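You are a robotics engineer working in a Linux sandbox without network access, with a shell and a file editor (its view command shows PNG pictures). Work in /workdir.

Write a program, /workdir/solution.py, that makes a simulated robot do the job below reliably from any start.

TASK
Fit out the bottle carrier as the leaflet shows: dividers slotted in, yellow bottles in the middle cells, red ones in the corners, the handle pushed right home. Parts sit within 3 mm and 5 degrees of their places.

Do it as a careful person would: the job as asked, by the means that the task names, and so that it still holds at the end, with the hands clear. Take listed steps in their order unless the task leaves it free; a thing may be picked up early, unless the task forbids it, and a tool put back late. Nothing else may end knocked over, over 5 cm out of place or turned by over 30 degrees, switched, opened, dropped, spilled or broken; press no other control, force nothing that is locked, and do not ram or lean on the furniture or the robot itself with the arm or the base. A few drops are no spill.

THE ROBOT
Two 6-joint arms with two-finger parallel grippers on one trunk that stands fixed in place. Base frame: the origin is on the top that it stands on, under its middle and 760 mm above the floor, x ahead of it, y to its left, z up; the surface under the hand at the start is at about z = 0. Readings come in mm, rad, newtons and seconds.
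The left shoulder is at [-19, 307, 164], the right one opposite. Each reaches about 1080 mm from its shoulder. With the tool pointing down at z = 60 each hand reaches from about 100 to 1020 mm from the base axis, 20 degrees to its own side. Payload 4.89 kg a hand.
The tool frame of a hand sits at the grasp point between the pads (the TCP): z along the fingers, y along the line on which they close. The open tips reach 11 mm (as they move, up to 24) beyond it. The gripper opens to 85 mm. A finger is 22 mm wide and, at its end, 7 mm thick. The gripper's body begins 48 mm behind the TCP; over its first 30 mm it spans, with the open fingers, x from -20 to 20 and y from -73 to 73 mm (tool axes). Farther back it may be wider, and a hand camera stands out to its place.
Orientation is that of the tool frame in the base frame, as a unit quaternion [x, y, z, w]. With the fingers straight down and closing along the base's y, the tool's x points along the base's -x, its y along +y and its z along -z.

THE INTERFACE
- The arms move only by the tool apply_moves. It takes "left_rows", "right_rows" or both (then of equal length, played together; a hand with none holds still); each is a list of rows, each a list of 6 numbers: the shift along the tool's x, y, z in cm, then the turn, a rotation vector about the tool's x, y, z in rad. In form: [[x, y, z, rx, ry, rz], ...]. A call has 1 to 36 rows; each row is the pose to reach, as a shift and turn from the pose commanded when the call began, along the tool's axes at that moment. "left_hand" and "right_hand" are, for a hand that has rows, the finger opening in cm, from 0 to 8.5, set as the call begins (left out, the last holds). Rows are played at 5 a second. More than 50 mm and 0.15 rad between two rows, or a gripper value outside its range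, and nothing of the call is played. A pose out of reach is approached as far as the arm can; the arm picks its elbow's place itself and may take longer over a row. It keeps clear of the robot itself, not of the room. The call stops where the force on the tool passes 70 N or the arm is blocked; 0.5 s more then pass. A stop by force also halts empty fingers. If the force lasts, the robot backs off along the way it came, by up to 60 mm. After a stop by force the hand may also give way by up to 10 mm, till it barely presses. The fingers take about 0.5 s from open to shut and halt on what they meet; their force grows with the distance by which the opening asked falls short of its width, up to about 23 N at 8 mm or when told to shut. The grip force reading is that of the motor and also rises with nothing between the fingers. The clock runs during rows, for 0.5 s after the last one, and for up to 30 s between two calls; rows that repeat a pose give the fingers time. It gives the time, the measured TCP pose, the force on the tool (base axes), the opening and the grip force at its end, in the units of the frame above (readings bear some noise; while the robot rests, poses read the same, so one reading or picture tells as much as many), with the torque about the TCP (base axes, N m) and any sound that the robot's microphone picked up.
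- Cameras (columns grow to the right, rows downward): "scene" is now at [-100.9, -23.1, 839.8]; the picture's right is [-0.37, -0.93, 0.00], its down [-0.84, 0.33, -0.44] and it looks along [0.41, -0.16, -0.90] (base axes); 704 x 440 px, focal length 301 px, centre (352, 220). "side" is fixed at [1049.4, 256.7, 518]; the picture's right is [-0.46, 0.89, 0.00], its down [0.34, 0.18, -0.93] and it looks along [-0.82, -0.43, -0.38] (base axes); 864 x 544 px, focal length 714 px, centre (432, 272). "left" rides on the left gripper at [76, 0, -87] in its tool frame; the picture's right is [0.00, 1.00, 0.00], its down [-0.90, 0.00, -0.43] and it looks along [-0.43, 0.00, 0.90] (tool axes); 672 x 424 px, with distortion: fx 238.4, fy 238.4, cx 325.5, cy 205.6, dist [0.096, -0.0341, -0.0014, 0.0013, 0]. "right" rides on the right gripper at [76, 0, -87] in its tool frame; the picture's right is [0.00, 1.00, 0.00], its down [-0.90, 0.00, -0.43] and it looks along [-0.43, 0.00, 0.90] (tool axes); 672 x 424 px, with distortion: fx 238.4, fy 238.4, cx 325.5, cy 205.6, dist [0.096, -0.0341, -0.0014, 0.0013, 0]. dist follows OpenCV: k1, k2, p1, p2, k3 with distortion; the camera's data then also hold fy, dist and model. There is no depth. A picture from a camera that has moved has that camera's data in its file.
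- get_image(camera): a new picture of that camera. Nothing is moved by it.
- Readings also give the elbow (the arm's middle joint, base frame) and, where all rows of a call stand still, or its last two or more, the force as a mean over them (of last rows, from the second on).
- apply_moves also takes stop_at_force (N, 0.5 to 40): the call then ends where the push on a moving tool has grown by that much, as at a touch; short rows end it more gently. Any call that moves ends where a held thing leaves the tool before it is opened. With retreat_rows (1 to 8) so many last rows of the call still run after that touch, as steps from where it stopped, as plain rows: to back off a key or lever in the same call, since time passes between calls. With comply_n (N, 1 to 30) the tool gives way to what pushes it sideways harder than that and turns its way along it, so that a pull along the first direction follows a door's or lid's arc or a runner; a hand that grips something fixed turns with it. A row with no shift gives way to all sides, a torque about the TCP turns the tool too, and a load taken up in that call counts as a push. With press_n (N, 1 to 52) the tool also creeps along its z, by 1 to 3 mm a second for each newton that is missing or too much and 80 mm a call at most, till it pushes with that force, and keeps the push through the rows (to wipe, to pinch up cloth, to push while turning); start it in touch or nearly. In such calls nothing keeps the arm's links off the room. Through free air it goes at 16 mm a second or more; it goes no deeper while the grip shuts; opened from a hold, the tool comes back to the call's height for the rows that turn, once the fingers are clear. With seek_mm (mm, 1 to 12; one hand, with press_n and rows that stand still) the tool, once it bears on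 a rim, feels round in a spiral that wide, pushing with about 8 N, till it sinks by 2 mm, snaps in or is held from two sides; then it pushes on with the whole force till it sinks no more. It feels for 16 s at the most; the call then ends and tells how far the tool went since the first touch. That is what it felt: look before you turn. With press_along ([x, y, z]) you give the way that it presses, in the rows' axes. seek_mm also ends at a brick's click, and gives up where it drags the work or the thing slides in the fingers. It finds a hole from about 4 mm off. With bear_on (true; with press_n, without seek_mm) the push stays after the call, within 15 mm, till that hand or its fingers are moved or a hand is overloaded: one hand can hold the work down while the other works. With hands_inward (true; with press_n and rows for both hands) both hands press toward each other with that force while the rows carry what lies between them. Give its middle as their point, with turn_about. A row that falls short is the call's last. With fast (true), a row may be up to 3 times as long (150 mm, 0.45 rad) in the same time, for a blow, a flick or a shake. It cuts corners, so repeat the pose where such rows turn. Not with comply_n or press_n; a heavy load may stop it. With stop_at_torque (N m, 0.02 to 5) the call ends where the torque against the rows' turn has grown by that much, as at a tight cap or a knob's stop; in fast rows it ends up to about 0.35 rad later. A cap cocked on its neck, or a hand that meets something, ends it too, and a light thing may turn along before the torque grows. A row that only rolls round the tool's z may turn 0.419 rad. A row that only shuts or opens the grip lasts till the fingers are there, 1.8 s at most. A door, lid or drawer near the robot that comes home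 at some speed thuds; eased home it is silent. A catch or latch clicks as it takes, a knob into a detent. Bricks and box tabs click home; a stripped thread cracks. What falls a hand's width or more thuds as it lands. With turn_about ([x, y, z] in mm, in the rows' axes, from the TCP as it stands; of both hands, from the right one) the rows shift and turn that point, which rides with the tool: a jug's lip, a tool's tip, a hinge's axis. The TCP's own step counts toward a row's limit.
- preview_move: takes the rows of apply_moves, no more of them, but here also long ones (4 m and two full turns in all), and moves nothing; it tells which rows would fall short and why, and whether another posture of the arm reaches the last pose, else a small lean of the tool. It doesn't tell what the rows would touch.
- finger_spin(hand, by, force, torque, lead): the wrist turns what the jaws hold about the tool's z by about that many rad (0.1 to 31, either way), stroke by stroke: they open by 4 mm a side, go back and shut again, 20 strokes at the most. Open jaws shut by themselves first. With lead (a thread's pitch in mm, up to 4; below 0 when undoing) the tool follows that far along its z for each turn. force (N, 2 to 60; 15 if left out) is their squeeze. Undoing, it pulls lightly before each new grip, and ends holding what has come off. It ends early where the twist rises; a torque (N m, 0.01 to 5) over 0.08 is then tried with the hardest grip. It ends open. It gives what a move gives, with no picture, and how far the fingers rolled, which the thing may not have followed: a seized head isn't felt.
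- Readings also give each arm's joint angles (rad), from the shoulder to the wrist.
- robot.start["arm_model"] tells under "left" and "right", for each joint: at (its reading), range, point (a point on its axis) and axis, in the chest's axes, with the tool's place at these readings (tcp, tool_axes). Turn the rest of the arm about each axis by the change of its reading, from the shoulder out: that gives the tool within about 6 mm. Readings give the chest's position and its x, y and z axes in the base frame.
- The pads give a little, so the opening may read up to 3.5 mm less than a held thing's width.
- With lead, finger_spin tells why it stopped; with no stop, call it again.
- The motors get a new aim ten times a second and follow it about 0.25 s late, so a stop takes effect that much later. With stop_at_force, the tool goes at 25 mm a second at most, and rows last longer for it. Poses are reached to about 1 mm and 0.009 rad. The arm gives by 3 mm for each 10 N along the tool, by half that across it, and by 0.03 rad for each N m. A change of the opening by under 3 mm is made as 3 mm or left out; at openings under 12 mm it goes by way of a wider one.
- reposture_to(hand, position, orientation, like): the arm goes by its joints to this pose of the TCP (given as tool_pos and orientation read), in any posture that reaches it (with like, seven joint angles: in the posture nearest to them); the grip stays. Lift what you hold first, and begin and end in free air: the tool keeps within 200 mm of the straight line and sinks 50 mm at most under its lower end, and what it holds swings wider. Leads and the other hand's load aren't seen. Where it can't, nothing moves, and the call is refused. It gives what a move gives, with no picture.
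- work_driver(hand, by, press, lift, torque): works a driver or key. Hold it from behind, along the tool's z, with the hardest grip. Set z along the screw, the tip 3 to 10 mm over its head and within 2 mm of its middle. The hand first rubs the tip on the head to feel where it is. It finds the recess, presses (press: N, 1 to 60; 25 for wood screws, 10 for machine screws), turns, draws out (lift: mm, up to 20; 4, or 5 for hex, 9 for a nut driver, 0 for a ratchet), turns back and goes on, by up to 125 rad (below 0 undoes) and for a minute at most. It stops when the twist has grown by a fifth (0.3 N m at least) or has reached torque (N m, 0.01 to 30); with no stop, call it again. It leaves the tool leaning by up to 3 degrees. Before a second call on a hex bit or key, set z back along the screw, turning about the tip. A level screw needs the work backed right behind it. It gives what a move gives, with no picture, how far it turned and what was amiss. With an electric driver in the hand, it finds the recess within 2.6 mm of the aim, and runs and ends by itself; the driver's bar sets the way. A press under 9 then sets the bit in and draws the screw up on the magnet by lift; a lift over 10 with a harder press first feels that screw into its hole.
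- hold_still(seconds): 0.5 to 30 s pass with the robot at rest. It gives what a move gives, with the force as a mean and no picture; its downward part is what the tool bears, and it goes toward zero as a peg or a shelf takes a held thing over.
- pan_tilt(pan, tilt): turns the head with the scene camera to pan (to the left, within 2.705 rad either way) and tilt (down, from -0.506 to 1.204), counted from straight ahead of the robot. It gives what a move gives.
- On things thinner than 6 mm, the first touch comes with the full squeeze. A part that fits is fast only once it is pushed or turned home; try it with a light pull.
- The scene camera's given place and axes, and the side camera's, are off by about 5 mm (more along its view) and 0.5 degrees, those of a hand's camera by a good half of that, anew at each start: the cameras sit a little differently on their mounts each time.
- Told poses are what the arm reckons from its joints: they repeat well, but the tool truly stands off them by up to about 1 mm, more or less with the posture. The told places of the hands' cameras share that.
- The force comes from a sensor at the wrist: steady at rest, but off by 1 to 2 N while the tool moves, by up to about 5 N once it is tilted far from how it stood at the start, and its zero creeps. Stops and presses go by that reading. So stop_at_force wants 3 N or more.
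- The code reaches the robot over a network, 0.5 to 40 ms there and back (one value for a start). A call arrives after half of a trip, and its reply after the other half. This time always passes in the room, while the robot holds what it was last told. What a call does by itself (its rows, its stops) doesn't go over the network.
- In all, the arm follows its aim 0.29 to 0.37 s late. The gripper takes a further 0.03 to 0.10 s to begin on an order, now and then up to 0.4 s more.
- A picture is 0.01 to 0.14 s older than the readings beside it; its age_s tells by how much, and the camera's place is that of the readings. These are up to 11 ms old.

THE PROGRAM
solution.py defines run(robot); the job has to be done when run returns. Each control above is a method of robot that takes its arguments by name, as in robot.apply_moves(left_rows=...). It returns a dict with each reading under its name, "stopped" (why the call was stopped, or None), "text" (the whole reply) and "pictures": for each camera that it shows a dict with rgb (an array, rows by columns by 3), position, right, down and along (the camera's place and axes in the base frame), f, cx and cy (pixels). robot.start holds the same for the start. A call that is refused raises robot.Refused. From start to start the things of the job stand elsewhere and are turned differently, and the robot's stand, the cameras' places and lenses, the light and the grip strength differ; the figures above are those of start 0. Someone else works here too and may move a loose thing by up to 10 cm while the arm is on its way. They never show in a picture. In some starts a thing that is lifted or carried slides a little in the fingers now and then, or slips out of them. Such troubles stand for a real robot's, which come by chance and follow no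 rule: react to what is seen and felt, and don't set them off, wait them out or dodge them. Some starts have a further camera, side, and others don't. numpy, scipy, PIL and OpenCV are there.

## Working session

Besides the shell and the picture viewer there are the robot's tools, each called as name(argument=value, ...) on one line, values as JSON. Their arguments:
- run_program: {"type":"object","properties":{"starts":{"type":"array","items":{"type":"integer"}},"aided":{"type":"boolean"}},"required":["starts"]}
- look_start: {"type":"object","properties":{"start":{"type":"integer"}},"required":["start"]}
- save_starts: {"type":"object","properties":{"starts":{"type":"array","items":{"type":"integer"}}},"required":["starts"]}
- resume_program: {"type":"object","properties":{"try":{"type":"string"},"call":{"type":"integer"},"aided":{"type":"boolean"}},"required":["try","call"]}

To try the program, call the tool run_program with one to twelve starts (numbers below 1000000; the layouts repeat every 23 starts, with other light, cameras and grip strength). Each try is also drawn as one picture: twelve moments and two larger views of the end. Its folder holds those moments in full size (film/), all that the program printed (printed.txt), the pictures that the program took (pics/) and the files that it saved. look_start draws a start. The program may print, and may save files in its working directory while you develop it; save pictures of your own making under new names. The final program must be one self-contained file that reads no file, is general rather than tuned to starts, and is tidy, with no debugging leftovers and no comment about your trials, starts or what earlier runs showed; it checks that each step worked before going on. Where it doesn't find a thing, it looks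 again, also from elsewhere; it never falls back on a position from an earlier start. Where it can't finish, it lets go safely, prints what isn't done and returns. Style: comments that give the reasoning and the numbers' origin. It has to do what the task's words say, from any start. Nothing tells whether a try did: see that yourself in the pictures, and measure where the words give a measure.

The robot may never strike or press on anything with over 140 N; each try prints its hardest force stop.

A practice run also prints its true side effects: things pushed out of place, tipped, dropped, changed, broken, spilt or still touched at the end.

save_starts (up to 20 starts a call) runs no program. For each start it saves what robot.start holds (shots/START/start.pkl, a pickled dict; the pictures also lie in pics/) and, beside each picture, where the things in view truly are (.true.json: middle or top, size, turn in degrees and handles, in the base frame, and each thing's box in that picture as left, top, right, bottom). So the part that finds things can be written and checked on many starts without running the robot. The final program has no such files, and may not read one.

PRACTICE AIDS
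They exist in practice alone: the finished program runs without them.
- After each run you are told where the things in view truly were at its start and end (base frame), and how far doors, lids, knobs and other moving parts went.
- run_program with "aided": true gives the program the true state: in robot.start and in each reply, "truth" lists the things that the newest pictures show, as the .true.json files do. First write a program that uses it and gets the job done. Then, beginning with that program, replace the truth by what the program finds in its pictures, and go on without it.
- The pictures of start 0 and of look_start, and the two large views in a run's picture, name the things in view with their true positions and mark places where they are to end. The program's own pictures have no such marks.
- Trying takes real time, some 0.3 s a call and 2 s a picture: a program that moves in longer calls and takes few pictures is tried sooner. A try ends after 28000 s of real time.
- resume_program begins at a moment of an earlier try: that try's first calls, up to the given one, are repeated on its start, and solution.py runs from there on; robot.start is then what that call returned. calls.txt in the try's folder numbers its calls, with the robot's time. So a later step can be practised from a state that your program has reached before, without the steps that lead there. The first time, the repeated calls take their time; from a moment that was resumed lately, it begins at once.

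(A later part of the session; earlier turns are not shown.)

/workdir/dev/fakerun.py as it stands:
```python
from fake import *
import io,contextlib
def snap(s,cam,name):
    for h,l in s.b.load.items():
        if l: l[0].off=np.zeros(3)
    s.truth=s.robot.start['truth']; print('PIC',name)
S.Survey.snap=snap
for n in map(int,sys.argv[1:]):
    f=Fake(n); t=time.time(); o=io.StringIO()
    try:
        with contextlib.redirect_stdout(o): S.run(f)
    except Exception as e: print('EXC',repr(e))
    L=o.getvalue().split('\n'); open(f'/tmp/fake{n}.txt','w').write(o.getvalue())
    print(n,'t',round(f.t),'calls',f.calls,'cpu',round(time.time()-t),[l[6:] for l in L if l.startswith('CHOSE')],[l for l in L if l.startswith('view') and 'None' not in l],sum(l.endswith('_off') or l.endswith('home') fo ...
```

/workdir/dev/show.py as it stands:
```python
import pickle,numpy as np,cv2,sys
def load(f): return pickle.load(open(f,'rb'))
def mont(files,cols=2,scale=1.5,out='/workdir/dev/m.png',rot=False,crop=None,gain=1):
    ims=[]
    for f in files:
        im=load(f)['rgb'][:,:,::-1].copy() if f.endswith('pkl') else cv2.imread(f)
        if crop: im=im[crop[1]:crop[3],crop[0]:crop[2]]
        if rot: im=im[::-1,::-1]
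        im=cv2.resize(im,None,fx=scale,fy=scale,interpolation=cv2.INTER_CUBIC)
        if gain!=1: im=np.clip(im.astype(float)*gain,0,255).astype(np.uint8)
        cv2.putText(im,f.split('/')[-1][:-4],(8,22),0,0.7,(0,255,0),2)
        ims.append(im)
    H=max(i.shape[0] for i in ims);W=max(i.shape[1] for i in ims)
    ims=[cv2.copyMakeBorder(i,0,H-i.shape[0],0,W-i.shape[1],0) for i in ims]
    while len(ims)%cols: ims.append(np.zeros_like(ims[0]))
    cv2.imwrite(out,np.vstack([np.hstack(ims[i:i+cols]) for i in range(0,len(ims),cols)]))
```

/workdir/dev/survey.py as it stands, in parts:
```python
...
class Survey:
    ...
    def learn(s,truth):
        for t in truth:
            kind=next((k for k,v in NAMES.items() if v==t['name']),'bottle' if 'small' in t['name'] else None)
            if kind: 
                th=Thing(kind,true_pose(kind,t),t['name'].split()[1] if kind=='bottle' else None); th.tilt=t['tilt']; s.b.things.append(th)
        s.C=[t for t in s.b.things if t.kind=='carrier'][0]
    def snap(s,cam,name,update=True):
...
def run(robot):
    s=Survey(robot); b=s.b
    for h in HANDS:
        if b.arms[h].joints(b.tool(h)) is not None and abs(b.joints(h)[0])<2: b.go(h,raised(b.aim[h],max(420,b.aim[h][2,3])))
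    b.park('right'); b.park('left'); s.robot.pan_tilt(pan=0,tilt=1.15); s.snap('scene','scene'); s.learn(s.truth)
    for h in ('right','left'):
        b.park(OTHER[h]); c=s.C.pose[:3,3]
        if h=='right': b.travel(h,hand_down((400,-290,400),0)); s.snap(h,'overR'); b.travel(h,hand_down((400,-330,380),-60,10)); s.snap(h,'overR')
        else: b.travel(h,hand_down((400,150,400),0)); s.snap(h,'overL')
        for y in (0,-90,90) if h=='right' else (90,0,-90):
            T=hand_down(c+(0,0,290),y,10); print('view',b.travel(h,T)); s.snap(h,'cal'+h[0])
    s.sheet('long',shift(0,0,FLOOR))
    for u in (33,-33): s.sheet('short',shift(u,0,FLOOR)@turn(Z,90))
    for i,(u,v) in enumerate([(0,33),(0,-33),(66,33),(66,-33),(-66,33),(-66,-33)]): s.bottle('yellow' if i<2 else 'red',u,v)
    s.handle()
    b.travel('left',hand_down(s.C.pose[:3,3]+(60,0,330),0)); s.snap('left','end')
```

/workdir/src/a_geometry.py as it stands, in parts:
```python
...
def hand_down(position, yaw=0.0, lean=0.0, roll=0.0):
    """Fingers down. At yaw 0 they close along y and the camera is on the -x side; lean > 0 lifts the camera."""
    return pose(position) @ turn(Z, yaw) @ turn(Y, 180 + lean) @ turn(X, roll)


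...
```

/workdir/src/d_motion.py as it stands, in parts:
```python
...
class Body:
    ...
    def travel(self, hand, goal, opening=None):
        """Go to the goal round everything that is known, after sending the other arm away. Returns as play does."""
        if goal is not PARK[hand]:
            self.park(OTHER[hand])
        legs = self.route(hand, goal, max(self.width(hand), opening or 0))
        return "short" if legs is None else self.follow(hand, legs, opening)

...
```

```bash
cd /workdir; ls runs; for r in runs/01[3-6]*; do echo == $r; grep -E "MOVED|LOST|HELD|Trace|Error|stopped|sound|short" $r/printed.txt | grep -v "^PIC\|CHOSE" | cut -c1-200 | awk '/HELD/{ if ($0 ~ /[2-9]\.[0-9][],]|[0-9][0-9]\.[0-9][],].*\] \[/ && 0) print; next} {print}' | head -40; done
```

```text
002_start1
004_start9
005_start9
006_start12
007_start12
008_start12
009_start12
010_start12
011_start12
012_start12
013_start0
013_start2
013_start7
013_start8
== runs/013_start0
Traceback (most recent call last):
IndexError: list index out of range
== runs/013_start2
Traceback (most recent call last):
IndexError: list index out of range
== runs/013_start7
Traceback (most recent call last):
IndexError: list index out of range
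== runs/013_start8
Traceback (most recent call last):
IndexError: list index out of range
```

```bash
cd /workdir; python -c "
import sys; sys.path.insert(0,'dev')
from show import *
import glob
f=sorted(glob.glob('runs/013_*/001_scene.pkl'))
for x in f: print([t['name'] for t in load(x)['truth']])
mont(f,2,1.35)
"
```

```text
['long divider', 'short divider', 'short divider', 'carrier handle', 'small red bottle', 'small yellow bottle', 'small red bottle', 'small red bottle', 'small yellow bottle', 'small red bottle']
['long divider', 'short divider', 'short divider', 'carrier handle', 'small red bottle', 'small yellow bottle', 'small red bottle', 'small red bottle', 'small yellow bottle', 'small red bottle']
['long divider', 'short divider', 'short divider', 'carrier handle', 'small red bottle', 'small yellow bottle', 'small red bottle', 'small red bottle', 'small yellow bottle', 'small red bottle']
['long divider', 'short divider', 'short divider', 'carrier handle', 'small red bottle', 'small yellow bottle', 'small red bottle', 'small red bottle', 'small yellow bottle', 'small red bottle']
```

View /workdir/dev/m.png

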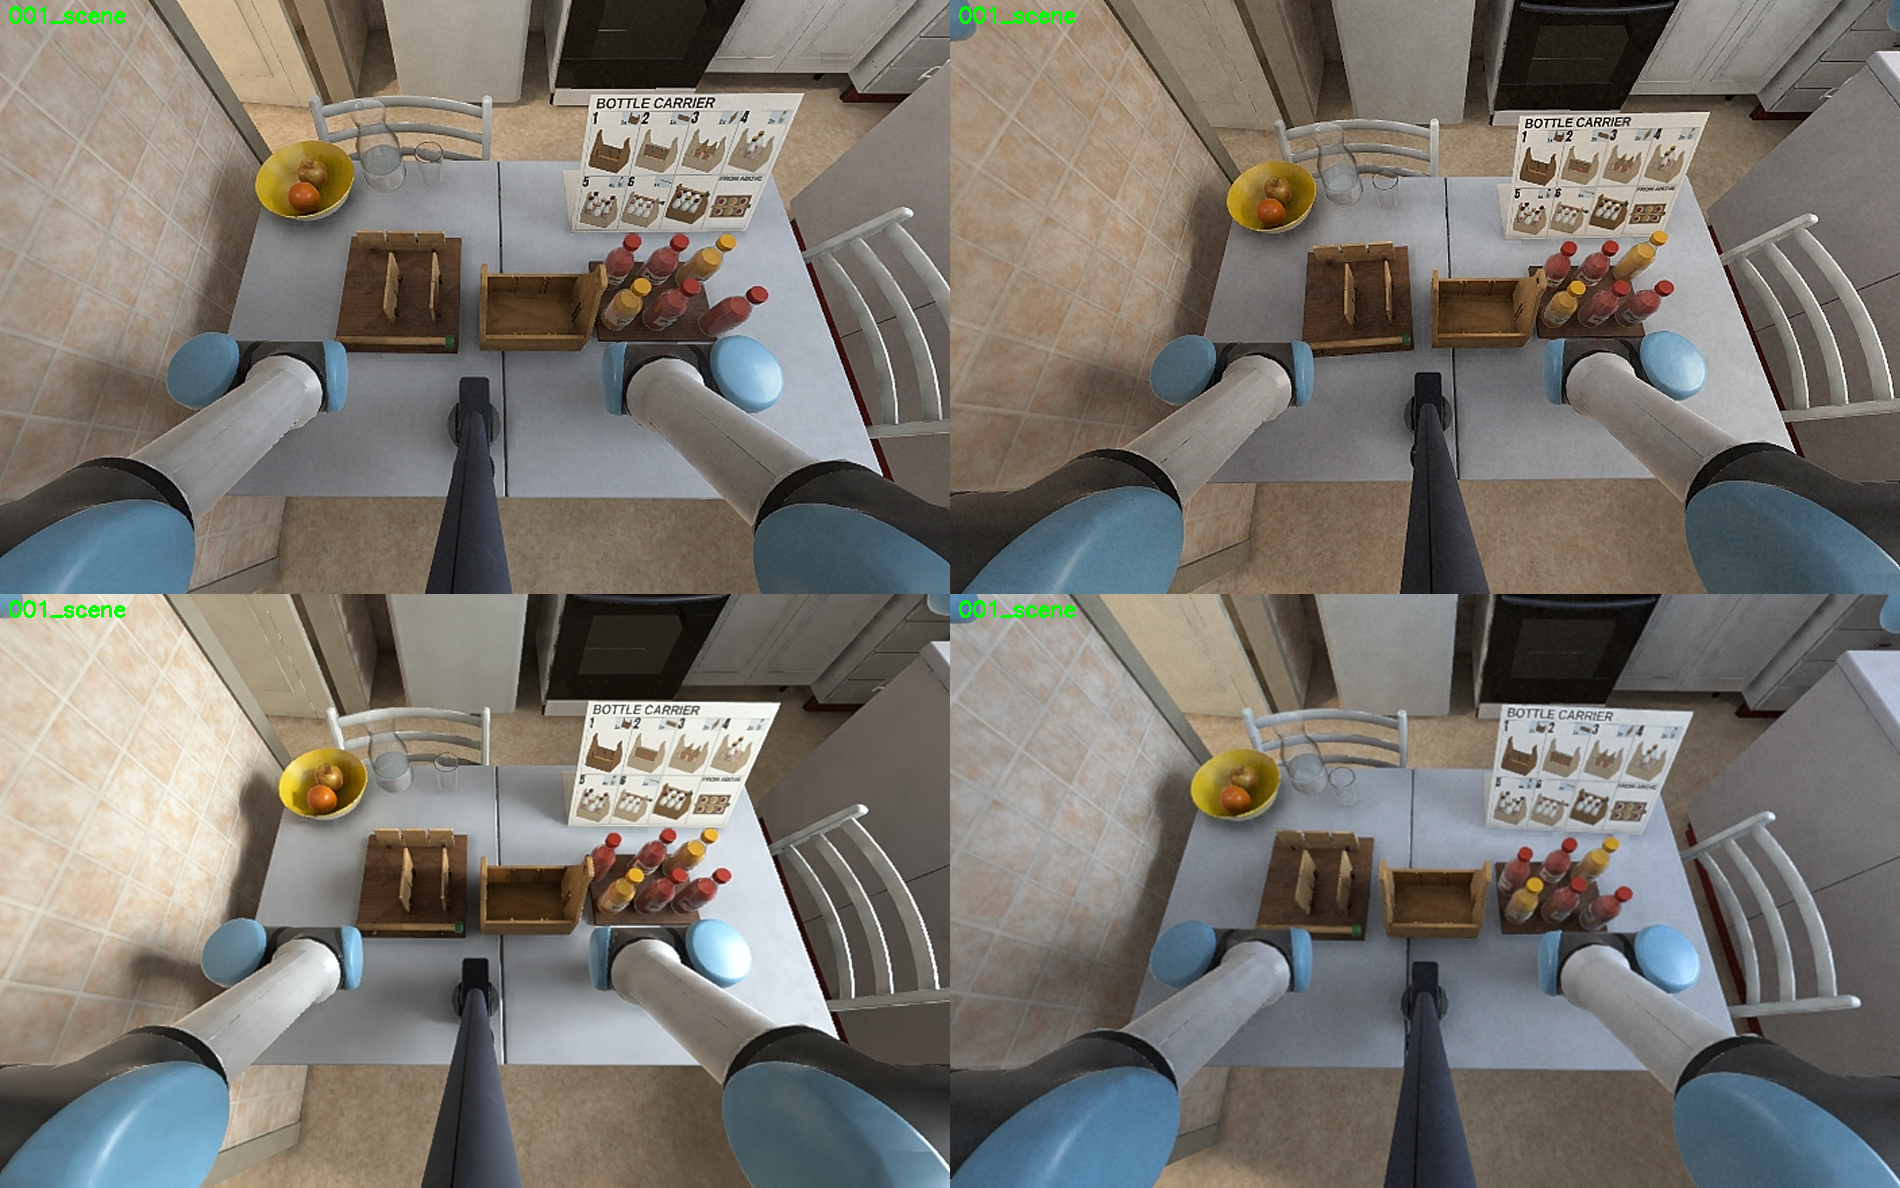

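```bash
cd /workdir; python - <<'E'
s=open('dev/survey.py').read()
s=s.replace("s.snap('scene','scene'); s.learn(s.truth)","""s.snap('scene','scene'); first=[t for t in s.truth if t['name']!='bottle carrier']
    more=robot.start['truth']+s.truth
    for p in ((400,-100,420),(330,-60,400),(300,0,380)):
        if any(t['name']=='bottle carrier' for t in more): break
        b.travel('right',hand_down(p,0)); s.snap('right','find'); more=more+s.truth
    s.learn(first+[t for t in more if t['name']=='bottle carrier'][:1])""")
open('dev/survey.py','w').write(s)
E
cat src/a_geometry.py src/b_parts.py src/c_arm.py src/d_motion.py dev/survey.py > solution.py; cd dev; python fakerun.py 0 | sed 's/bottle/b/g; s/  */ /g'
```

```text
0 t 346 calls 123 cpu 4 ['long [12. 18.5 13.4]', 'short [ 8.5 40. 8.5]', 'short [ 8.5 40. 8.5]', 'b [12. 16.6 27.1]', 'b [12. 15.5 24.8]', 'b [12. 18.9 18.8]', 'b [12. 29.2 12. ]', 'b [12. 19.5 18.8]', 'b [12. 27.5 12. ]', 'handle [11.9 21.5 12.6]'] [] 10
```

run_program(starts=[0,2,7,8], aided=true)

```text
start 0: the program ran to its end; ended at 324 s after 194 calls; force stops 0; side effects: carrier handle is still touched; picture: runs/014_start0/film.png
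truly, at the start (base frame, mm): long divider middle [392.0, 163.0, 52.0], turned -90.0 degrees; short divider middle [269.0, 174.0, 60.0], turned 0.0 degrees; short divider middle [269.0, 84.0, 60.0], turned 0.0 degrees; carrier handle middle [166.0, 163.0, 31.0], turned 180.0 degrees; small red bottle middle [317.0, -387.0, 97.0], turned -107.0 degrees; small yellow bottle middle [317.0, -475.0, 97.0], turned -90.0 degrees; small red bottle middle [317.0, -297.0, 97.0], turned -74.0 degrees; small red bottle middle [209.0, -504.0, 97.0], turned -30.0 degrees; small yellow bottle middle [223.0, -299.0, 97.0], turned -90.0 degrees; small red bottle middle [223.0, -387.0, 97.0], turned -73.0 degrees; bottle board middle [270.0, -387.0, 7.0], turned -90.0 degrees; bottle carrier leaflet middle [546.0, -437.0, 133.0], turned -89.0 degrees; glass middle [614.0, 113.0, 45.0], turned -180.0 degrees; bottle carrier middle [225.0, -117.0, 110.0], turned -90.0 degrees; water carafe middle [610.0, 228.0, 105.0], turned -180.0 degrees
truly, at the end (base frame, mm): long divider middle [224.0, -118.0, 46.0], turned -91.0 degrees; short divider middle [224.0, -86.0, 54.0], turned -2.0 degrees; short divider middle [222.0, -151.0, 100.0], turned 0.0 degrees; carrier handle middle [243.0, -120.0, 326.0], turned 107.0 degrees; small red bottle middle [189.0, -186.0, 91.0], turned 0.0 degrees; small yellow bottle middle [192.0, -119.0, 91.0], turned -30.0 degrees; small red bottle middle [255.0, -185.0, 91.0], turned -31.0 degrees; small red bottle middle [194.0, -50.0, 91.0], turned -136.0 degrees; small yellow bottle middle [258.0, -119.0, 91.0], turned -41.0 degrees; small red bottle middle [259.0, -51.0, 91.0], turned -151.0 degrees; bottle carrier middle [224.0, -119.0, 110.0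], turned -91.0 degrees; bottle board middle [270.0, -387.0, 7.0], turned -90.0 degrees; divider board middle [287.0, 164.0, 19.0], turned -90.0 degrees
7
PIC 069_b_lift
    HELD small red bottle off(tool) [0.3, 1.1, 1.0] [208.0, -503.0, 131.0] -31.0 0
  r t282.9 n35 p[193.1, -54.4, 401.8] F[-0.1, 1.0, -4.0] M[-0.18, -0.01, -0.03] w26.7
PIC 070_b_hover
    HELD small red bottle off(tool) [2.0, 0.4, 1.6] [194.0, -52.0, 321.0] -136.0 3
  r t285.9 n12 p[192.9, -56.7, 278.1] F[0.5, 1.0, -4.0] M[-0.16, 0.07, 0.02] w26.7
PIC 071_b_low
    HELD small red bottle off(tool) [1.1, -0.4, 1.6] [193.0, -55.0, 197.0] -136.0 3
  r t291.7 n9 p[193.0, -51.5, 172.3] F[0.4, 0.5, -3.1] M[-0.07, 0.04, 0.0] w26.7 stopped in row 9 (right hand): the force on the tool changed by as much as was asked; the commanded pose now lies on the row's line, as far along as the tool got
PIC 072_b_in
    HELD small red bottle off(tool) [-0.0, -0.2, 1.4] [193.0, -51.0, 91.0] -136.0 2
  r t293.1 n3 p[193.0, -51.5, 172.3] F[0.7, 0.8, -0.4] M[-0.11, 0.08, 0.01] w46.5
  r t294.9 n6 p[193.2, -51.7, 217.3] F[0.0, 0.8, -0.1] M[-0.12, -0.01, -0.02] w46.5
PIC 073_b_off
    MOVED small red bottle [1.0, 3.0, -1.0] [194.0, -48.0, 91.0] -136.0 0
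CHOSE handle [ 8.1 12.4  8.5]
  r t302.7 n35 p[399.6, -287.8, 729.3] F[-0.9, -0.5, 2.1] M[0.03, 0.31, 0.02] w46.5
  l t307.3 n20 p[164.3, 123.0, 113.3] F[0.3, 0.6, 1.0] M[-0.02, -0.01, 0.04] w40.0
PIC 074_h_pre
  l t308.7 n4 p[164.8, 123.4, 83.1] F[-0.1, 0.4, 1.4] M[0.01, -0.08, 0.05] w40.0
  l t311.1 n4 p[166.7, 123.2, 45.3] F[2.7, 0.8, 6.9] M[0.04, -0.25, 0.05] w40.9
  l t312.5 n3 p[164.7, 123.7, 43.8] F[-2.7, 0.1, 6.3] M[0.2, -0.02, 0.3] w16.1
PIC 075_h_shut
    HELD carrier handle off(tool) [1.1, -2.6, 0.0] [162.0, 164.0, 33.0] -40.0 89
  l t314.3 n6 p[165.4, 123.8, 77.1] F[0.0, 1.2, 0.0] M[-0.13, -0.02, 0.08] w15.5
PIC 076_h_lift
    HELD carrier handle off(tool) [1.0, -2.6, 0.1] [163.0, 164.0, 66.0] -53.0 88
PIC 077_h_before
    HELD carrier handle off(tool) [1.0, -2.6, 0.1] [163.0, 164.0, 66.0] -53.0 88
PIC 078_h_beforeS
    HELD carrier handle off(tool) [1.0, -2.6, 0.1] [163.0, 164.0, 66.0] -53.0 88
  l t318.2 n13 p[202.0, 70.9, 109.0] F[0.6, 0.7, 0.5] M[-0.05, 0.04, 0.03] w15.5 stopped in row 3 (left hand): the force on the tool changed by as much as was asked; the commanded pose now lies on the row's line, as far along as the tool got
PIC 079_h_half
    HELD carrier handle off(tool) [0.9, -1.8, -0.3] [201.0, 111.0, 98.0] -36.0 89
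  l t323.6 n24 p[284.4, -120.1, 329.2] F[0.1, 0.8, -0.2] M[-0.11, 0.0, 0.02] w15.5
PIC 080_end
    HELD carrier handle off(tool) [0.9, -2.3, -1.1] [243.0, -120.0, 326.0] 107.0 100

start 2: the program ran to its end; ended at 355 s after 195 calls; force stops 0; side effects: none; picture: runs/014_start2/film.png
truly, at the start (base frame, mm): long divider middle [385.0, 176.0, 52.0], turned -86.0 degrees; short divider middle [262.0, 178.0, 60.0], turned 4.0 degrees; short divider middle [268.0, 88.0, 60.0], turned 4.0 degrees; carrier handle middle [159.0, 160.0, 31.0], turned -176.0 degrees; small red bottle middle [317.0, -387.0, 97.0], turned -107.0 degrees; small yellow bottle middle [341.0, -496.0, 97.0], turned -44.0 degrees; small red bottle middle [317.0, -300.0, 97.0], turned -74.0 degrees; small red bottle middle [223.0, -475.0, 97.0], turned -107.0 degrees; small yellow bottle middle [223.0, -299.0, 97.0], turned -90.0 degrees; small red bottle middle [223.0, -387.0, 97.0], turned -73.0 degrees; bottle carrier middle [225.0, -117.0, 110.0], turned -90.0 degrees; bottle board middle [270.0, -387.0, 7.0], turned -90.0 degrees; bottle carrier leaflet middle [550.0, -419.0, 133.0], turned -89.0 degrees; glass middle [583.0, 106.0, 45.0], turned -173.0 degrees; divider board middle [280.0, 169.0, 19.0], turned -86.0 degrees; water carafe middle [610.0, 228.0, 105.0], turned -180.0 degrees
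truly, at the end (base frame, mm): long divider middle [236.0, -93.0, 46.0], turned -78.0 degrees; short divider middle [231.0, -58.0, 115.0], turned 12.0 degrees; short divider middle [243.0, -125.0, 54.0], turned 12.0 degrees; carrier handle middle [259.0, -205.0, 198.0], turned 48.0 degrees; small red bottle middle [220.0, -164.0, 91.0], turned 5.0 degrees; small yellow bottle middle [202.0, -99.0, 91.0], turned 47.0 degrees; small red bottle middle [282.0, -149.0, 91.0], turned 13.0 degrees; small red bottle middle [191.0, -34.0, 91.0], turned 164.0 degrees; small yellow bottle middle [266.0, -84.0, 91.0], turned -136.0 degrees; small red bottle middle [254.0, -21.0, 91.0], turned -137.0 degrees; bottle carrier middle [236.0, -93.0, 110.0], turned -78.0 degrees; bottle board middle [270.0, -387.0, 7.0], turned -90.0 degrees; bottle carrier leaflet middle [550.0, -419.0, 133.0], turned -89.0 degrees; divider board middle [279.0, 169.0, 19.0], turned -87.0 degrees
0.02, 0.27, 0.09] w46.0
PIC 073_b_off
    MOVED small red bottle [0.0, 3.0, -1.0] [191.0, -50.0, 91.0] 152.0 0
CHOSE handle [11.8 16.1 16. ]
  r t328.0 n35 p[399.7, -287.2, 729.6] F[-1.2, 3.3, -2.1] M[-0.23, -0.36, -0.41] w46.0
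  l t332.6 n20 p[159.6, 121.1, 114.7] F[-0.4, -1.3, -0.5] M[0.17, -0.03, 0.0] w40.1
PIC 074_h_pre
  l t334.1 n4 p[160.6, 120.5, 84.0] F[-0.5, -1.1, -0.5] M[0.11, -0.04, 0.01] w40.1
  l t336.5 n4 p[160.8, 121.1, 43.7] F[-0.6, -1.2, 0.1] M[0.15, -0.07, 0.01] w40.1
  l t338.2 n3 p[160.8, 121.1, 43.7] F[-1.1, -1.2, 0.2] M[0.17, -0.09, 0.13] w16.0
PIC 075_h_shut
    HELD carrier handle off(tool) [0.3, -1.6, 1.2] [156.0, 160.0, 31.0] -177.0 90
  l t340.0 n6 p[161.5, 121.0, 78.1] F[-0.7, -1.1, -1.2] M[0.12, -0.06, -0.03] w15.6
PIC 076_h_lift
    HELD carrier handle off(tool) [0.2, -1.6, 0.6] [157.0, 160.0, 66.0] -176.0 90
  l t346.3 n28 p[220.9, -402.0, 212.9] F[-0.7, -1.0, -0.4] M[0.13, -0.07, 0.01] w15.6
PIC 077_h_before
    HELD carrier handle off(tool) [0.2, -1.6, 1.4] [219.0, -363.0, 200.0] 180.0 90
PIC 078_h_beforeS
    HELD carrier handle off(tool) [0.2, -1.6, 1.4] [219.0, -363.0, 200.0] 180.0 90
  l t352.5 n7 p[223.2, -271.5, 212.4] F[1.7, 0.0, -0.7] M[0.11, -0.08, -0.12] w15.6 stopped in row 5 (left hand): the force on the tool changed by as much as was asked; the commanded pose now lies on the row's line, as far along as the tool got
PIC 079_h_half
    HELD carrier handle off(tool) [0.5, -1.5, 0.7] [222.0, -232.0, 200.0] 178.0 90
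  l t355.0 n16 p[266.5, -171.4, 293.1] F[-0.6, -0.1, 0.1] M[0.0, -0.07, 0.03] w0.0 stopped in row 10 (left hand): the held thing left the tool; the commanded pose is now the measured one
PIC 080_end
    MOVED bottle carrier [13.0, 24.0, 0.0] [236.0, -93.0, 110.0] -78.0 0
    MOVED long divider [13.0, 24.0, 0.0] [236.0, -93.0, 46.0] -78.0 0
    MOVED small red bottle [29.0, 21.0, 0.0] [220.0, -164.0, 91.0] 5.0 0
    MOVED small red bottle [26.0, 34.0, 0.0] [282.0, -149.0, 91.0] 13.0 0
    MOVED small red bottle [0.0, 16.0, 0.0] [191.0, -34.0, 91.0] 164.0 0
    MOVED small red bottle [-1.0, 31.0, 0.0] [254.0, -21.0, 91.0] -137.0 0
    HELD carrier handle off(tool) [-54.6, -24.5, 92.5] [259.0, -205.0, 198.0] 48.0 99
    MOVED small yellow bottle [12.0, 18.0, 0.0] [202.0, -99.0, 91.0] 47.0 0
    MOVED small yellow bottle [12.0, 32.0, 0.0] [266.0, -84.0, 91.0] -136.0 0
    MOVED short divider [5.0, 28.0, -1.0] [231.0, -58.0, 115.0] 12.0 6
    MOVED short divider [20.0, 25.0, 0.0] [243.0, -125.0, 54.0] 12.0 0

start 7: the program ran to its end; ended at 370 s after 207 calls; force stops 0; side effects: none; picture: runs/014_start7/film.png
truly, at the start (base frame, mm): long divider middle [391.0, 151.0, 52.0], turned -90.0 degrees; short divider middle [268.0, 162.0, 60.0], turned 0.0 degrees; short divider middle [267.0, 72.0, 60.0], turned 0.0 degrees; carrier handle middle [164.0, 151.0, 31.0], turned 180.0 degrees; small red bottle middle [319.0, -408.0, 97.0], turned -107.0 degrees; small yellow bottle middle [319.0, -496.0, 97.0], turned -90.0 degrees; small red bottle middle [309.0, -291.0, 97.0], turned 170.0 degrees; small red bottle middle [225.0, -497.0, 97.0], turned -107.0 degrees; small yellow bottle middle [224.0, -321.0, 97.0], turned -90.0 degrees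; small red bottle middle [225.0, -409.0, 97.0], turned -73.0 degrees; bottle carrier middle [225.0, -117.0, 110.0], turned -90.0 degrees; glass middle [600.0, 77.0, 45.0], turned 179.0 degrees; divider board middle [286.0, 152.0, 19.0], turned -90.0 degrees; water carafe middle [610.0, 228.0, 105.0], turned 180.0 degrees
truly, at the end (base frame, mm): long divider middle [225.0, -117.0, 46.0], turned -90.0 degrees; short divider middle [225.0, -84.0, 54.0], turned 0.0 degrees; short divider middle [225.0, -150.0, 54.0], turned 0.0 degrees; carrier handle middle [225.0, -120.0, 199.0], turned -180.0 degrees; small red bottle middle [191.0, -183.0, 91.0], turned 13.0 degrees; small yellow bottle middle [192.0, -118.0, 91.0], turned -90.0 degrees; small red bottle middle [257.0, -183.0, 91.0], turned -115.0 degrees; small red bottle middle [191.0, -51.0, 91.0], turned 149.0 degrees; small yellow bottle middle [257.0, -117.0, 91.0], turned -90.0 degrees; small red bottle middle [258.0, -52.0, 91.0], turned -147.0 degrees; bottle carrier middle [225.0, -117.0, 110.0], turned -90.0 degrees; divider board middle [286.0, 152.0, 19.0], turned -90.0 degrees; bottle board middle [272.0, -408.0, 7.0], turned -90.0 degrees
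, 171.9] F[0.5, -1.1, -0.1] M[0.17, 0.08, 0.06] w46.1
  r t311.9 n6 p[192.5, -50.4, 216.8] F[-0.2, -0.7, -0.5] M[0.13, -0.03, 0.02] w46.1
PIC 073_b_off
CHOSE handle [11.9 21.5 12.5]
  r t319.7 n35 p[399.0, -287.8, 729.6] F[-0.7, 3.6, -3.5] M[-0.28, -0.48, -0.46] w46.1
  l t324.3 n20 p[164.3, 113.0, 112.2] F[0.5, 0.0, -0.1] M[-0.02, 0.07, -0.02] w40.0
PIC 074_h_pre
  l t325.8 n4 p[164.5, 112.4, 82.4] F[-0.4, 0.7, 0.0] M[-0.12, -0.06, 0.01] w40.0
  l t328.2 n4 p[164.4, 112.5, 42.4] F[-0.4, 0.5, 0.0] M[-0.08, -0.04, 0.01] w40.0
  l t329.6 n3 p[164.3, 112.5, 42.4] F[-0.8, 0.4, 0.0] M[-0.06, -0.01, -0.01] w15.7
PIC 075_h_shut
    HELD carrier handle off(tool) [-0.6, -0.4, -0.7] [164.0, 151.0, 31.0] 180.0 90
  l t331.4 n6 p[164.3, 112.5, 77.8] F[0.2, -0.4, -0.9] M[0.02, 0.02, -0.02] w15.7
PIC 076_h_lift
    HELD carrier handle off(tool) [-0.7, -0.4, -1.1] [164.0, 151.0, 67.0] 178.0 90
  l t336.7 n23 p[419.2, -144.8, 300.5] F[-0.2, 0.7, 0.0] M[-0.1, -0.06, 0.01] w15.7
  l t341.4 n20 p[225.1, -402.6, 212.2] F[-0.1, 0.3, 0.3] M[-0.06, -0.01, 0.02] w15.7
PIC 077_h_before
    HELD carrier handle off(tool) [-0.5, 0.1, -0.8] [225.0, -364.0, 201.0] 179.0 90
PIC 078_h_beforeS
    HELD carrier handle off(tool) [-0.5, 0.1, -0.8] [225.0, -364.0, 201.0] 179.0 90
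  l t348.6 n7 p[225.2, -243.8, 211.8] F[0.4, -0.6, -0.6] M[0.05, 0.05, -0.02] w15.7
PIC 079_h_half
    HELD carrier handle off(tool) [-0.2, -0.1, -0.0] [225.0, -205.0, 200.0] 179.0 90
  l t350.0 n3 p[225.2, -243.8, 211.7] F[0.4, -0.8, -0.1] M[0.09, 0.03, -0.02] w40.0
  l t352.0 n7 p[225.1, -243.8, 272.1] F[0.3, -0.1, 0.0] M[-0.01, 0.03, -0.02] w40.0
PIC 080_h_free
  l t353.9 n6 p[225.0, -131.9, 272.0] F[-0.3, -0.2, 0.2] M[0.02, -0.07, 0.01] w40.0
PIC 081_h_pre2
  l t357.1 n5 p[224.9, -132.1, 212.1] F[0.0, 0.5, 1.2] M[-0.07, 0.0, 0.02] w40.0
  l t358.5 n3 p[224.9, -132.0, 212.1] F[0.3, 0.3, 1.3] M[-0.05, 0.04, 0.02] w15.7
PIC 082_h_re
  l t362.9 n5 p[224.9, -46.7, 212.3] F[0.1, -1.6, 0.5] M[0.03, -0.04, 0.01] w15.7 stopped in row 5 (left hand): the force on the tool changed by as much as was asked; the commanded pose now lies on the row's line, as far along as the tool got
PIC 083_h_home
    MOVED carrier handle [0.0, 85.0, 1.0] [225.0, -120.0, 200.0] -180.0 90
  l t364.4 n3 p[225.0, -46.7, 212.3] F[0.2, -0.4, 0.1] M[0.04, 0.0, 0.01] w40.0
  l t366.4 n7 p[224.8, -46.7, 272.4] F[-0.3, 0.5, 0.0] M[-0.08, -0.06, -0.01] w40.0
  l t370.0 n15 p[285.5, -116.9, 330.0] F[-0.3, 0.6, 0.3] M[-0.11, -0.06, 0.01] w40.0
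PIC 084_end

start 8: the program ran to its end; ended at 362 s after 221 calls; force stops 1, the hardest at 83 N; side effects: carrier is still touched; carrier handle is still touched; picture: runs/014_start8/film.png
truly, at the start (base frame, mm): long divider middle [390.0, 268.0, 52.0], turned -91.0 degrees; short divider middle [268.0, 279.0, 60.0], turned -1.0 degrees; short divider middle [266.0, 189.0, 60.0], turned -1.0 degrees; carrier handle middle [164.0, 270.0, 31.0], turned 179.0 degrees; small red bottle middle [309.0, -304.0, 97.0], turned -105.0 degrees; small yellow bottle middle [311.0, -392.0, 97.0], turned -89.0 degrees; small red bottle middle [286.0, -207.0, 97.0], turned -170.0 degrees; small red bottle middle [197.0, -394.0, 97.0], turned 160.0 degrees; small yellow bottle middle [213.0, -218.0, 97.0], turned -89.0 degrees; small red bottle middle [215.0, -306.0, 97.0], turned -72.0 degrees; bottle carrier leaflet middle [551.0, -375.0, 133.0], turned -92.0 degrees; glass middle [557.0, 220.0, 45.0], turned 163.0 degrees; water carafe middle [610.0, 328.0, 105.0], turned 180.0 degrees; bottle carrier middle [225.0, -17.0, 110.0], turned -90.0 degrees; bottle board middle [262.0, -305.0, 7.0], turned -89.0 degrees; divider board middle [285.0, 269.0, 19.0], turned -91.0 degrees
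truly, at the end (base frame, mm): long divider middle [195.0, -146.0, 46.0], turned -160.0 degrees; short divider middle [226.0, -135.0, 54.0], turned -70.0 degrees; short divider middle [164.0, -158.0, 54.0], turned -70.0 degrees; carrier handle middle [214.0, -148.0, 302.0], turned -36.0 degrees; small red bottle middle [122.0, -136.0, 91.0], turned -55.0 degrees; small yellow bottle middle [181.0, -114.0, 92.0], turned -157.0 degrees; small red bottle middle [143.0, -199.0, 91.0], turned -164.0 degrees; small red bottle middle [185.0, -152.0, 172.0], turned -48.0 degrees; small yellow bottle middle [205.0, -182.0, 92.0], turned -149.0 degrees; small red bottle middle [270.0, -156.0, 91.0], turned 140.0 degrees; bottle carrier middle [195.0, -147.0, 110.0], turned -160.0 degrees; bottle board middle [268.0, -346.0, 7.0], turned -78.0 degrees; bottle carrier leaflet middle [551.0, -375.0, 133.0], turned -92.0 degrees
172.1, 281.3, 47.6] F[-0.5, 0.3, -0.2] M[-0.05, -0.2, -0.19] w15.5
PIC 091_h_shut
    HELD carrier handle off(tool) [0.3, -10.8, 3.4] [166.0, 321.0, 38.0] 173.0 95
  l t352.4 n6 p[171.3, 281.3, 77.8] F[-1.2, 0.2, -1.0] M[-0.01, -0.1, -0.06] w15.5
PIC 092_h_lift
    HELD carrier handle off(tool) [0.3, -10.6, 3.5] [165.0, 321.0, 68.0] 173.0 94
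  l t355.3 n16 p[206.0, -49.7, 201.8] F[-1.7, -0.2, 2.6] M[-0.27, -0.02, -0.08] w15.5 the right upper arm leant on something, up to 67 N hardest press of base, trunk or arm so far: 64 N stops so far: 1, the hardest at 83 N stopped in row 12 (left hand): the force on the tool passed its limit at 83 N (the readings are from after the stop); the commanded pose is now the measured one
PIC 093_h_before
    MOVED bottle carrier [-7.0, -212.0, 0.0] [195.0, -147.0, 110.0] -160.0 0
    MOVED small yellow bottle [12.0, -193.0, 2.0] [181.0, -114.0, 92.0] -158.0 4
    MOVED small yellow bottle [-27.0, -229.0, 2.0] [205.0, -182.0, 92.0] -149.0 5
    MOVED long divider [-7.0, -211.0, 0.0] [195.0, -146.0, 46.0] -160.0 0
    HELD carrier handle off(tool) [5.5, -10.9, 8.4] [207.0, -3.0, 189.0] 170.0 91
    MOVED small red bottle [-78.0, -130.0, 0.0] [122.0, -137.0, 91.0] -55.0 0
    MOVED small red bottle [1.0, -222.0, 0.0] [143.0, -199.0, 91.0] -164.0 0
    MOVED small red bottle [-18.0, -218.0, -5.0] [184.0, -153.0, 172.0] -48.0 50
    MOVED small red bottle [10.0, -264.0, 0.0] [270.0, -156.0, 91.0] 140.0 0
    MOVED short divider [10.0, -230.0, 0.0] [226.0, -135.0, 54.0] -70.0 0
    MOVED short divider [-22.0, -194.0, 0.0] [164.0, -158.0, 54.0] -70.0 1
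PIC 094_h_beforeS
    HELD carrier handle off(tool) [5.5, -10.9, 8.4] [207.0, -3.0, 189.0] 170.0 91
  l t356.4 n10 p[204.3, -52.4, 201.9] F[-2.0, 0.7, 0.1] M[-0.12, -0.11, -0.09] w15.5 the right upper arm leant on something, up to 11 N hardest press of base, trunk or arm so far: 64 N stops so far: 1, the hardest at 83 N stopped in row 2 (left hand): the force on the tool changed by as much as was asked; the commanded pose now lies on the row's line, as far along as the tool got
PIC 095_h_half
    HELD carrier handle off(tool) [5.3, -10.4, 8.3] [207.0, -6.0, 189.0] 168.0 90
  l t361.7 n23 p[253.7, -149.0, 328.9] F[0.2, 0.8, -1.2] M[-0.08, 0.05, 0.01] w15.5 the right upper arm leant on something, up to 10 N hardest press of base, trunk or arm so far: 64 N stops so far: 1, the hardest at 83 N
PIC 096_end
    HELD carrier handle off(tool) [5.4, -10.6, 7.8] [214.0, -148.0, 302.0] -36.0 73
```

```bash
cd /workdir; for r in runs/014*; do echo == $r; grep -E "MOVED|LOST|Trace|Error|stopped|sound| short" $r/printed.txt | grep -v "^PIC\|CHOSE" | cut -c1-170 | head -30; done
```

```text
== runs/014_start0
  l t69.4 n14 p[225.0, -128.4, 159.4] F[0.2, -0.4, 1.5] M[0.07, 0.01, 0.06] w5.9 stopped in row 11 (left hand): the force on the tool changed by as much as was asked; the
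    HELD short divider off(tool) [-0.9, 0.3, 0.6] [269.0, 84.0, 60.0] 0.0 0
    HELD short divider off(tool) [-1.0, -0.7, 1.0] [269.0, 83.0, 94.0] 0.0 0
    HELD short divider off(tool) [-0.8, -0.1, 0.6] [223.0, -151.0, 283.0] -2.0 0
    HELD short divider off(tool) [10.0, 0.4, -17.5] [224.0, -149.0, 165.0] -2.0 3
    MOVED long divider [0.0, 0.0, 0.0] [225.0, -117.0, 119.0] -91.0 2
  l t94.4 n8 p[247.0, -150.1, 189.7] F[-0.4, 0.4, 0.1] M[0.05, -0.11, -0.03] w5.9 stopped in row 4 (left hand): the force on the tool changed by as much as was asked; the
    HELD short divider off(tool) [14.7, -0.7, -27.6] [223.0, -150.0, 170.0] -2.0 4
    MOVED long divider [0.0, 0.0, 0.0] [225.0, -117.0, 119.0] -91.0 3
    MOVED short divider [-42.0, 1.0, 3.0] [180.0, -148.0, 142.0] -2.0 73
    MOVED long divider [0.0, 0.0, 0.0] [225.0, -117.0, 119.0] -91.0 2
    HELD short divider off(tool) [-0.3, 0.2, -0.6] [269.0, 174.0, 60.0] 0.0 0
    HELD short divider off(tool) [-0.5, -0.5, -0.9] [270.0, 173.0, 96.0] 0.0 0
    HELD short divider off(tool) [-0.1, 0.2, -0.3] [224.0, -84.0, 285.0] -2.0 1
    HELD short divider off(tool) [0.1, -0.2, -1.0] [225.0, -84.0, 140.0] -2.0 1
    MOVED short divider [0.0, 0.0, 0.0] [180.0, -148.0, 142.0] -2.0 72
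  l t117.1 n8 p[249.6, -84.5, 177.9] F[-1.4, 0.3, 0.4] M[0.02, 0.0, -0.02] w5.9 stopped in row 5 (left hand): the force on the tool changed by as much as was asked; the c
    HELD short divider off(tool) [-0.7, -0.3, -1.7] [226.0, -84.0, 128.0] -2.0 1
    MOVED short divider [0.0, 1.0, -1.0] [225.0, -83.0, 126.0] -2.0 2
  r t147.9 n9 p[257.9, -117.3, 178.6] F[-0.7, -0.1, -2.0] M[0.04, -0.1, 0.01] w26.7 stopped in row 9 (right hand): the force on the tool changed by as much as was asked; 
    MOVED small yellow bottle [-0.0, -1.0, -8.0] [258.0, -118.0, 91.0] -41.0 0
  r t174.8 n9 p[191.2, -116.6, 171.7] F[0.8, -0.1, -3.2] M[0.08, 0.06, -0.03] w26.7 stopped in row 9 (right hand): the force on the tool changed by as much as was asked; 
    MOVED short divider [0.0, -1.0, 1.0] [225.0, -84.0, 127.0] -1.0 1
    MOVED long divider [0.0, 0.0, 0.0] [225.0, -117.0, 119.0] -90.0 1
  r t201.0 n9 p[255.2, -183.5, 171.3] F[0.1, 0.7, -2.2] M[-0.01, -0.06, 0.01] w26.7 stopped in row 9 (right hand): the force on the tool changed by as much as was asked; 
    MOVED short divider [-1.0, 0.0, -73.0] [224.0, -84.0, 54.0] -2.0 0
    MOVED short divider [41.0, 0.0, -42.0] [222.0, -150.0, 100.0] -2.0 30
    MOVED long divider [-1.0, 0.0, -72.0] [224.0, -117.0, 46.0] -91.0 0
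  r t230.2 n9 p[186.7, -175.3, 172.9] F[0.1, -1.2, -1.6] M[0.15, 0.04, 0.0] w26.7 stopped in row 9 (right hand): the force on the tool changed by as much as was asked; th
    MOVED small red bottle [2.0, -9.0, -2.0] [189.0, -184.0, 91.0] 0.0 0
== runs/014_start2
  l t74.5 n14 p[225.4, -129.2, 82.5] F[-0.1, 0.5, 1.4] M[-0.13, -0.04, 0.0] w6.1 stopped in row 14 (left hand): the force on the tool changed by as much as was asked; the
    HELD short divider off(tool) [0.8, -0.1, 0.5] [267.0, 88.0, 60.0] 4.0 0
    HELD short divider off(tool) [-0.1, -0.4, -0.0] [268.0, 88.0, 95.0] 4.0 0
    HELD short divider off(tool) [-0.0, 0.1, 0.0] [224.0, -150.0, 284.0] 0.0 0
    HELD short divider off(tool) [0.5, 0.2, 0.2] [224.0, -150.0, 139.0] 0.0 0
  l t103.5 n8 p[249.9, -150.1, 105.1] F[-1.1, -0.5, 2.0] M[0.04, -0.17, 0.03] w6.1 stopped in row 8 (left hand): the force on the tool changed by as much as was asked; th
    HELD short divider off(tool) [-0.0, 0.3, 0.0] [225.0, -150.0, 54.0] 0.0 0
    HELD short divider off(tool) [0.2, -0.2, 0.4] [262.0, 178.0, 60.0] 4.0 0
    HELD short divider off(tool) [0.9, -0.0, 0.9] [261.0, 178.0, 95.0] 4.0 0
    HELD short divider off(tool) [1.0, -0.1, 0.6] [224.0, -84.0, 284.0] 0.0 0
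    HELD short divider off(tool) [1.1, 0.5, 0.4] [224.0, -84.0, 139.0] 0.0 0
  l t126.6 n8 p[250.4, -84.2, 176.8] F[-0.9, -0.7, 0.5] M[0.1, -0.18, -0.01] w6.1 stopped in row 5 (left hand): the force on the tool changed by as much as was asked; the
    HELD short divider off(tool) [2.7, 0.3, 0.2] [223.0, -84.0, 127.0] 0.0 3
    MOVED short divider [2.0, 0.0, -9.0] [227.0, -84.0, 117.0] 0.0 7
  r t161.1 n9 p[255.7, -115.9, 174.4] F[2.1, -0.3, -3.2] M[0.11, 0.22, 0.11] w26.4 stopped in row 9 (right hand): the force on the tool changed by as much as was asked; t
    MOVED small yellow bottle [-2.0, -0.0, -3.0] [254.0, -116.0, 91.0] -147.0 0
  r t192.8 n9 p[190.3, -117.0, 173.6] F[0.2, 0.1, -1.9] M[-0.01, 0.04, 0.02] w26.8 stopped in row 9 (right hand): the force on the tool changed by as much as was asked; t
  r t220.7 n9 p[255.8, -183.9, 171.1] F[-1.1, 1.8, -1.9] M[-0.15, -0.2, 0.06] w26.8 stopped in row 9 (right hand): the force on the tool changed by as much as was asked; 
  r t252.3 n9 p[190.0, -181.3, 171.7] F[-0.4, 1.1, -1.5] M[-0.13, -0.11, 0.0] w26.8 stopped in row 9 (right hand): the force on the tool changed by as much as was asked; 
    MOVED short divider [0.0, 0.0, 0.0] [227.0, -83.0, 117.0] 0.0 6
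    MOVED small red bottle [1.0, -3.0, -1.0] [191.0, -185.0, 91.0] -2.0 0
  r t283.1 n9 p[255.9, -51.2, 171.7] F[2.3, -0.5, -3.5] M[0.14, 0.37, 0.15] w26.8 stopped in row 9 (right hand): the force on the tool changed by as much as was asked; th
  r t316.9 n9 p[190.3, -52.9, 172.4] F[2.2, 0.3, -4.0] M[0.07, 0.28, 0.11] w26.4 stopped in row 9 (right hand): the force on the tool changed by as much as was asked; the
    MOVED small red bottle [0.0, 3.0, -1.0] [191.0, -50.0, 91.0] 152.0 0
  l t352.5 n7 p[223.2, -271.5, 212.4] F[1.7, 0.0, -0.7] M[0.11, -0.08, -0.12] w15.6 stopped in row 5 (left hand): the force on the tool changed by as much as was asked; t
  l t355.0 n16 p[266.5, -171.4, 293.1] F[-0.6, -0.1, 0.1] M[0.0, -0.07, 0.03] w0.0 stopped in row 10 (left hand): the held thing left the tool; the commanded pose is now 
    MOVED bottle carrier [13.0, 24.0, 0.0] [236.0, -93.0, 110.0] -78.0 0
    MOVED long divider [13.0, 24.0, 0.0] [236.0, -93.0, 46.0] -78.0 0
    MOVED small red bottle [29.0, 21.0, 0.0] [220.0, -164.0, 91.0] 5.0 0
    MOVED small red bottle [26.0, 34.0, 0.0] [282.0, -149.0, 91.0] 13.0 0
== runs/014_start7
  l t74.4 n14 p[225.3, -129.3, 82.4] F[0.3, 0.0, 1.4] M[-0.02, 0.04, 0.01] w6.1 stopped in row 14 (left hand): the force on the tool changed by as much as was asked; the 
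    HELD short divider off(tool) [-0.0, -0.2, -0.0] [267.0, 72.0, 60.0] 0.0 0
    HELD short divider off(tool) [-0.2, -0.1, -0.1] [267.0, 72.0, 95.0] 0.0 0
    HELD short divider off(tool) [-0.6, 0.6, 0.3] [226.0, -150.0, 283.0] 0.0 0
    HELD short divider off(tool) [-0.5, 0.3, -0.1] [226.0, -150.0, 138.0] 0.0 0
  l t103.0 n8 p[250.1, -150.4, 105.0] F[0.5, -1.3, 1.3] M[0.17, -0.01, -0.07] w6.1 stopped in row 8 (left hand): the force on the tool changed by as much as was asked; th
    HELD short divider off(tool) [0.2, 0.3, 0.1] [225.0, -150.0, 54.0] 0.0 0
    HELD short divider off(tool) [-0.2, 0.1, 0.1] [268.0, 162.0, 60.0] 0.0 0
    HELD short divider off(tool) [0.3, -0.2, 0.9] [267.0, 162.0, 95.0] 0.0 0
    HELD short divider off(tool) [-0.2, -0.3, 0.4] [225.0, -84.0, 284.0] 0.0 0
    HELD short divider off(tool) [0.2, -0.5, 0.4] [224.0, -84.0, 139.0] 0.0 0
  l t128.5 n8 p[250.3, -84.4, 105.3] F[0.5, -0.8, 1.5] M[0.12, 0.12, -0.04] w6.1 stopped in row 8 (left hand): the force on the tool changed by as much as was asked; the 
    HELD short divider off(tool) [-0.0, 0.5, 0.4] [225.0, -84.0, 54.0] 0.0 0
  r t160.4 n9 p[257.5, -117.0, 171.9] F[-0.1, 0.1, -2.1] M[0.01, -0.07, 0.03] w26.7 stopped in row 9 (right hand): the force on the tool changed by as much as was asked; 
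  r t188.5 n9 p[191.7, -117.3, 171.7] F[0.1, 0.8, -3.0] M[-0.09, -0.02, 0.06] w26.7 stopped in row 9 (right hand): the force on the tool changed by as much as was asked; 
  r t217.0 n9 p[258.2, -183.4, 171.2] F[0.2, 1.8, -3.5] M[-0.27, 0.04, 0.03] w26.4 stopped in row 9 (right hand): the force on the tool changed by as much as was asked; t
  r t248.9 n9 p[192.2, -183.6, 171.9] F[0.1, 2.7, -4.0] M[-0.38, -0.01, -0.05] w26.7 stopped in row 9 (right hand): the force on the tool changed by as much as was asked;
  r t277.8 n9 p[258.5, -51.5, 172.0] F[-0.4, -1.6, -2.6] M[0.2, -0.02, 0.01] w26.7 stopped in row 9 (right hand): the force on the tool changed by as much as was asked; t
  r t308.6 n9 p[192.7, -50.1, 172.0] F[0.5, -0.7, -3.5] M[0.13, 0.07, 0.05] w26.7 stopped in row 9 (right hand): the force on the tool changed by as much as was asked; th
  l t362.9 n5 p[224.9, -46.7, 212.3] F[0.1, -1.6, 0.5] M[0.03, -0.04, 0.01] w15.7 stopped in row 5 (left hand): the force on the tool changed by as much as was asked; the
    MOVED carrier handle [0.0, 85.0, 1.0] [225.0, -120.0, 200.0] -180.0 90
== runs/014_start8
  l t59.6 n6 p[389.6, 255.9, 123.5] F[0.5, -0.3, -0.5] M[0.05, 0.09, -0.01] w0.0 stopped in row 6 (left hand): the held thing left the tool; the commanded pose is now the
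LOST long
    MOVED long divider [0.0, -2.0, -35.0] [390.0, 266.0, 52.0] -91.0 0
    MOVED long divider [1.0, 0.0, 0.0] [391.0, 266.0, 52.0] -91.0 1
    MOVED long divider [-1.0, 0.0, 0.0] [390.0, 266.0, 52.0] -91.0 0
  l t86.0 n14 p[225.3, -28.6, 83.0] F[0.0, 0.5, 0.7] M[-0.04, 0.02, -0.01] w6.0 stopped in row 14 (left hand): the force on the tool changed by as much as was asked; the 
    HELD short divider off(tool) [0.5, -0.1, -0.1] [266.0, 189.0, 60.0] -1.0 0
    HELD short divider off(tool) [-0.2, -0.2, -0.1] [266.0, 189.0, 95.0] -1.0 0
    HELD short divider off(tool) [0.5, -0.0, -0.5] [224.0, -50.0, 285.0] 0.0 0
    HELD short divider off(tool) [0.4, 0.1, -0.3] [224.0, -50.0, 139.0] 0.0 0
  l t115.0 n8 p[249.9, -50.5, 104.7] F[-1.5, 0.7, 1.2] M[-0.07, -0.23, 0.06] w6.0 stopped in row 8 (left hand): the force on the tool changed by as much as was asked; the
    HELD short divider off(tool) [0.2, 0.3, -0.3] [225.0, -50.0, 54.0] 0.0 0
    HELD short divider off(tool) [0.2, 0.3, 0.3] [267.0, 279.0, 60.0] -1.0 0
    HELD short divider off(tool) [0.0, 0.2, -0.0] [267.0, 279.0, 95.0] -1.0 0
    HELD short divider off(tool) [-2.8, 0.1, 2.9] [225.0, 16.0, 279.0] 0.0 1
    HELD short divider off(tool) [-2.7, 0.1, 4.0] [224.0, 16.0, 138.0] 0.0 1
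  l t141.1 n8 p[249.3, 15.6, 123.8] F[-1.4, -0.4, -1.6] M[0.03, -0.04, 0.01] w6.0 stopped in row 7 (left hand): the force on the tool changed by as much as was asked; the
    HELD short divider off(tool) [-2.0, 0.2, 3.4] [224.0, 16.0, 69.0] 0.0 1
    MOVED short divider [1.0, 0.0, -19.0] [225.0, 16.0, 54.0] 0.0 0
  r t173.2 n9 p[257.2, -16.4, 171.8] F[-1.0, 0.9, -3.4] M[-0.12, -0.19, 0.1] w26.8 stopped in row 9 (right hand): the force on the tool changed by as much as was asked; t
  r t200.9 n9 p[191.5, -17.1, 172.7] F[-0.4, 0.5, -2.6] M[-0.13, -0.13, 0.11] w26.8 stopped in row 9 (right hand): the force on the tool changed by as much as was asked; 
  r t230.9 n9 p[257.6, -83.3, 177.6] F[0.2, 0.5, -2.6] M[0.01, -0.07, 0.04] w26.5 stopped in row 9 (right hand): the force on the tool changed by as much as was asked; th
    MOVED small red bottle [-1.0, 0.0, -7.0] [257.0, -83.0, 91.0] -94.0 0
  r t263.2 n9 p[192.1, -82.4, 171.5] F[-0.2, -0.5, -2.9] M[0.09, 0.03, -0.02] w26.8 stopped in row 9 (right hand): the force on the tool changed by as much as was asked; 
  r t280.3 n6 p[215.2, -305.8, 212.1] F[-0.9, 0.6, -0.4] M[-0.15, -0.1, 0.11] w0.0 stopped in row 6 (right hand): the held thing left the tool; the commanded pose is now 
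LOST bottle
    MOVED small red bottle [-0.0, -0.0, -35.0] [215.0, -306.0, 97.0] -72.0 0
  r t305.4 n9 p[257.4, 48.8, 171.7] F[-0.9, 0.8, -3.0] M[-0.1, -0.14, 0.01] w26.8 stopped in row 9 (right hand): the force on the tool changed by as much as was asked; th
    MOVED bottle carrier [-23.0, 82.0, 0.0] [202.0, 65.0, 110.0] -117.0 0
    MOVED small yellow bottle [-23.0, 95.0, 1.0] [169.0, 79.0, 92.0] -116.0 4
```

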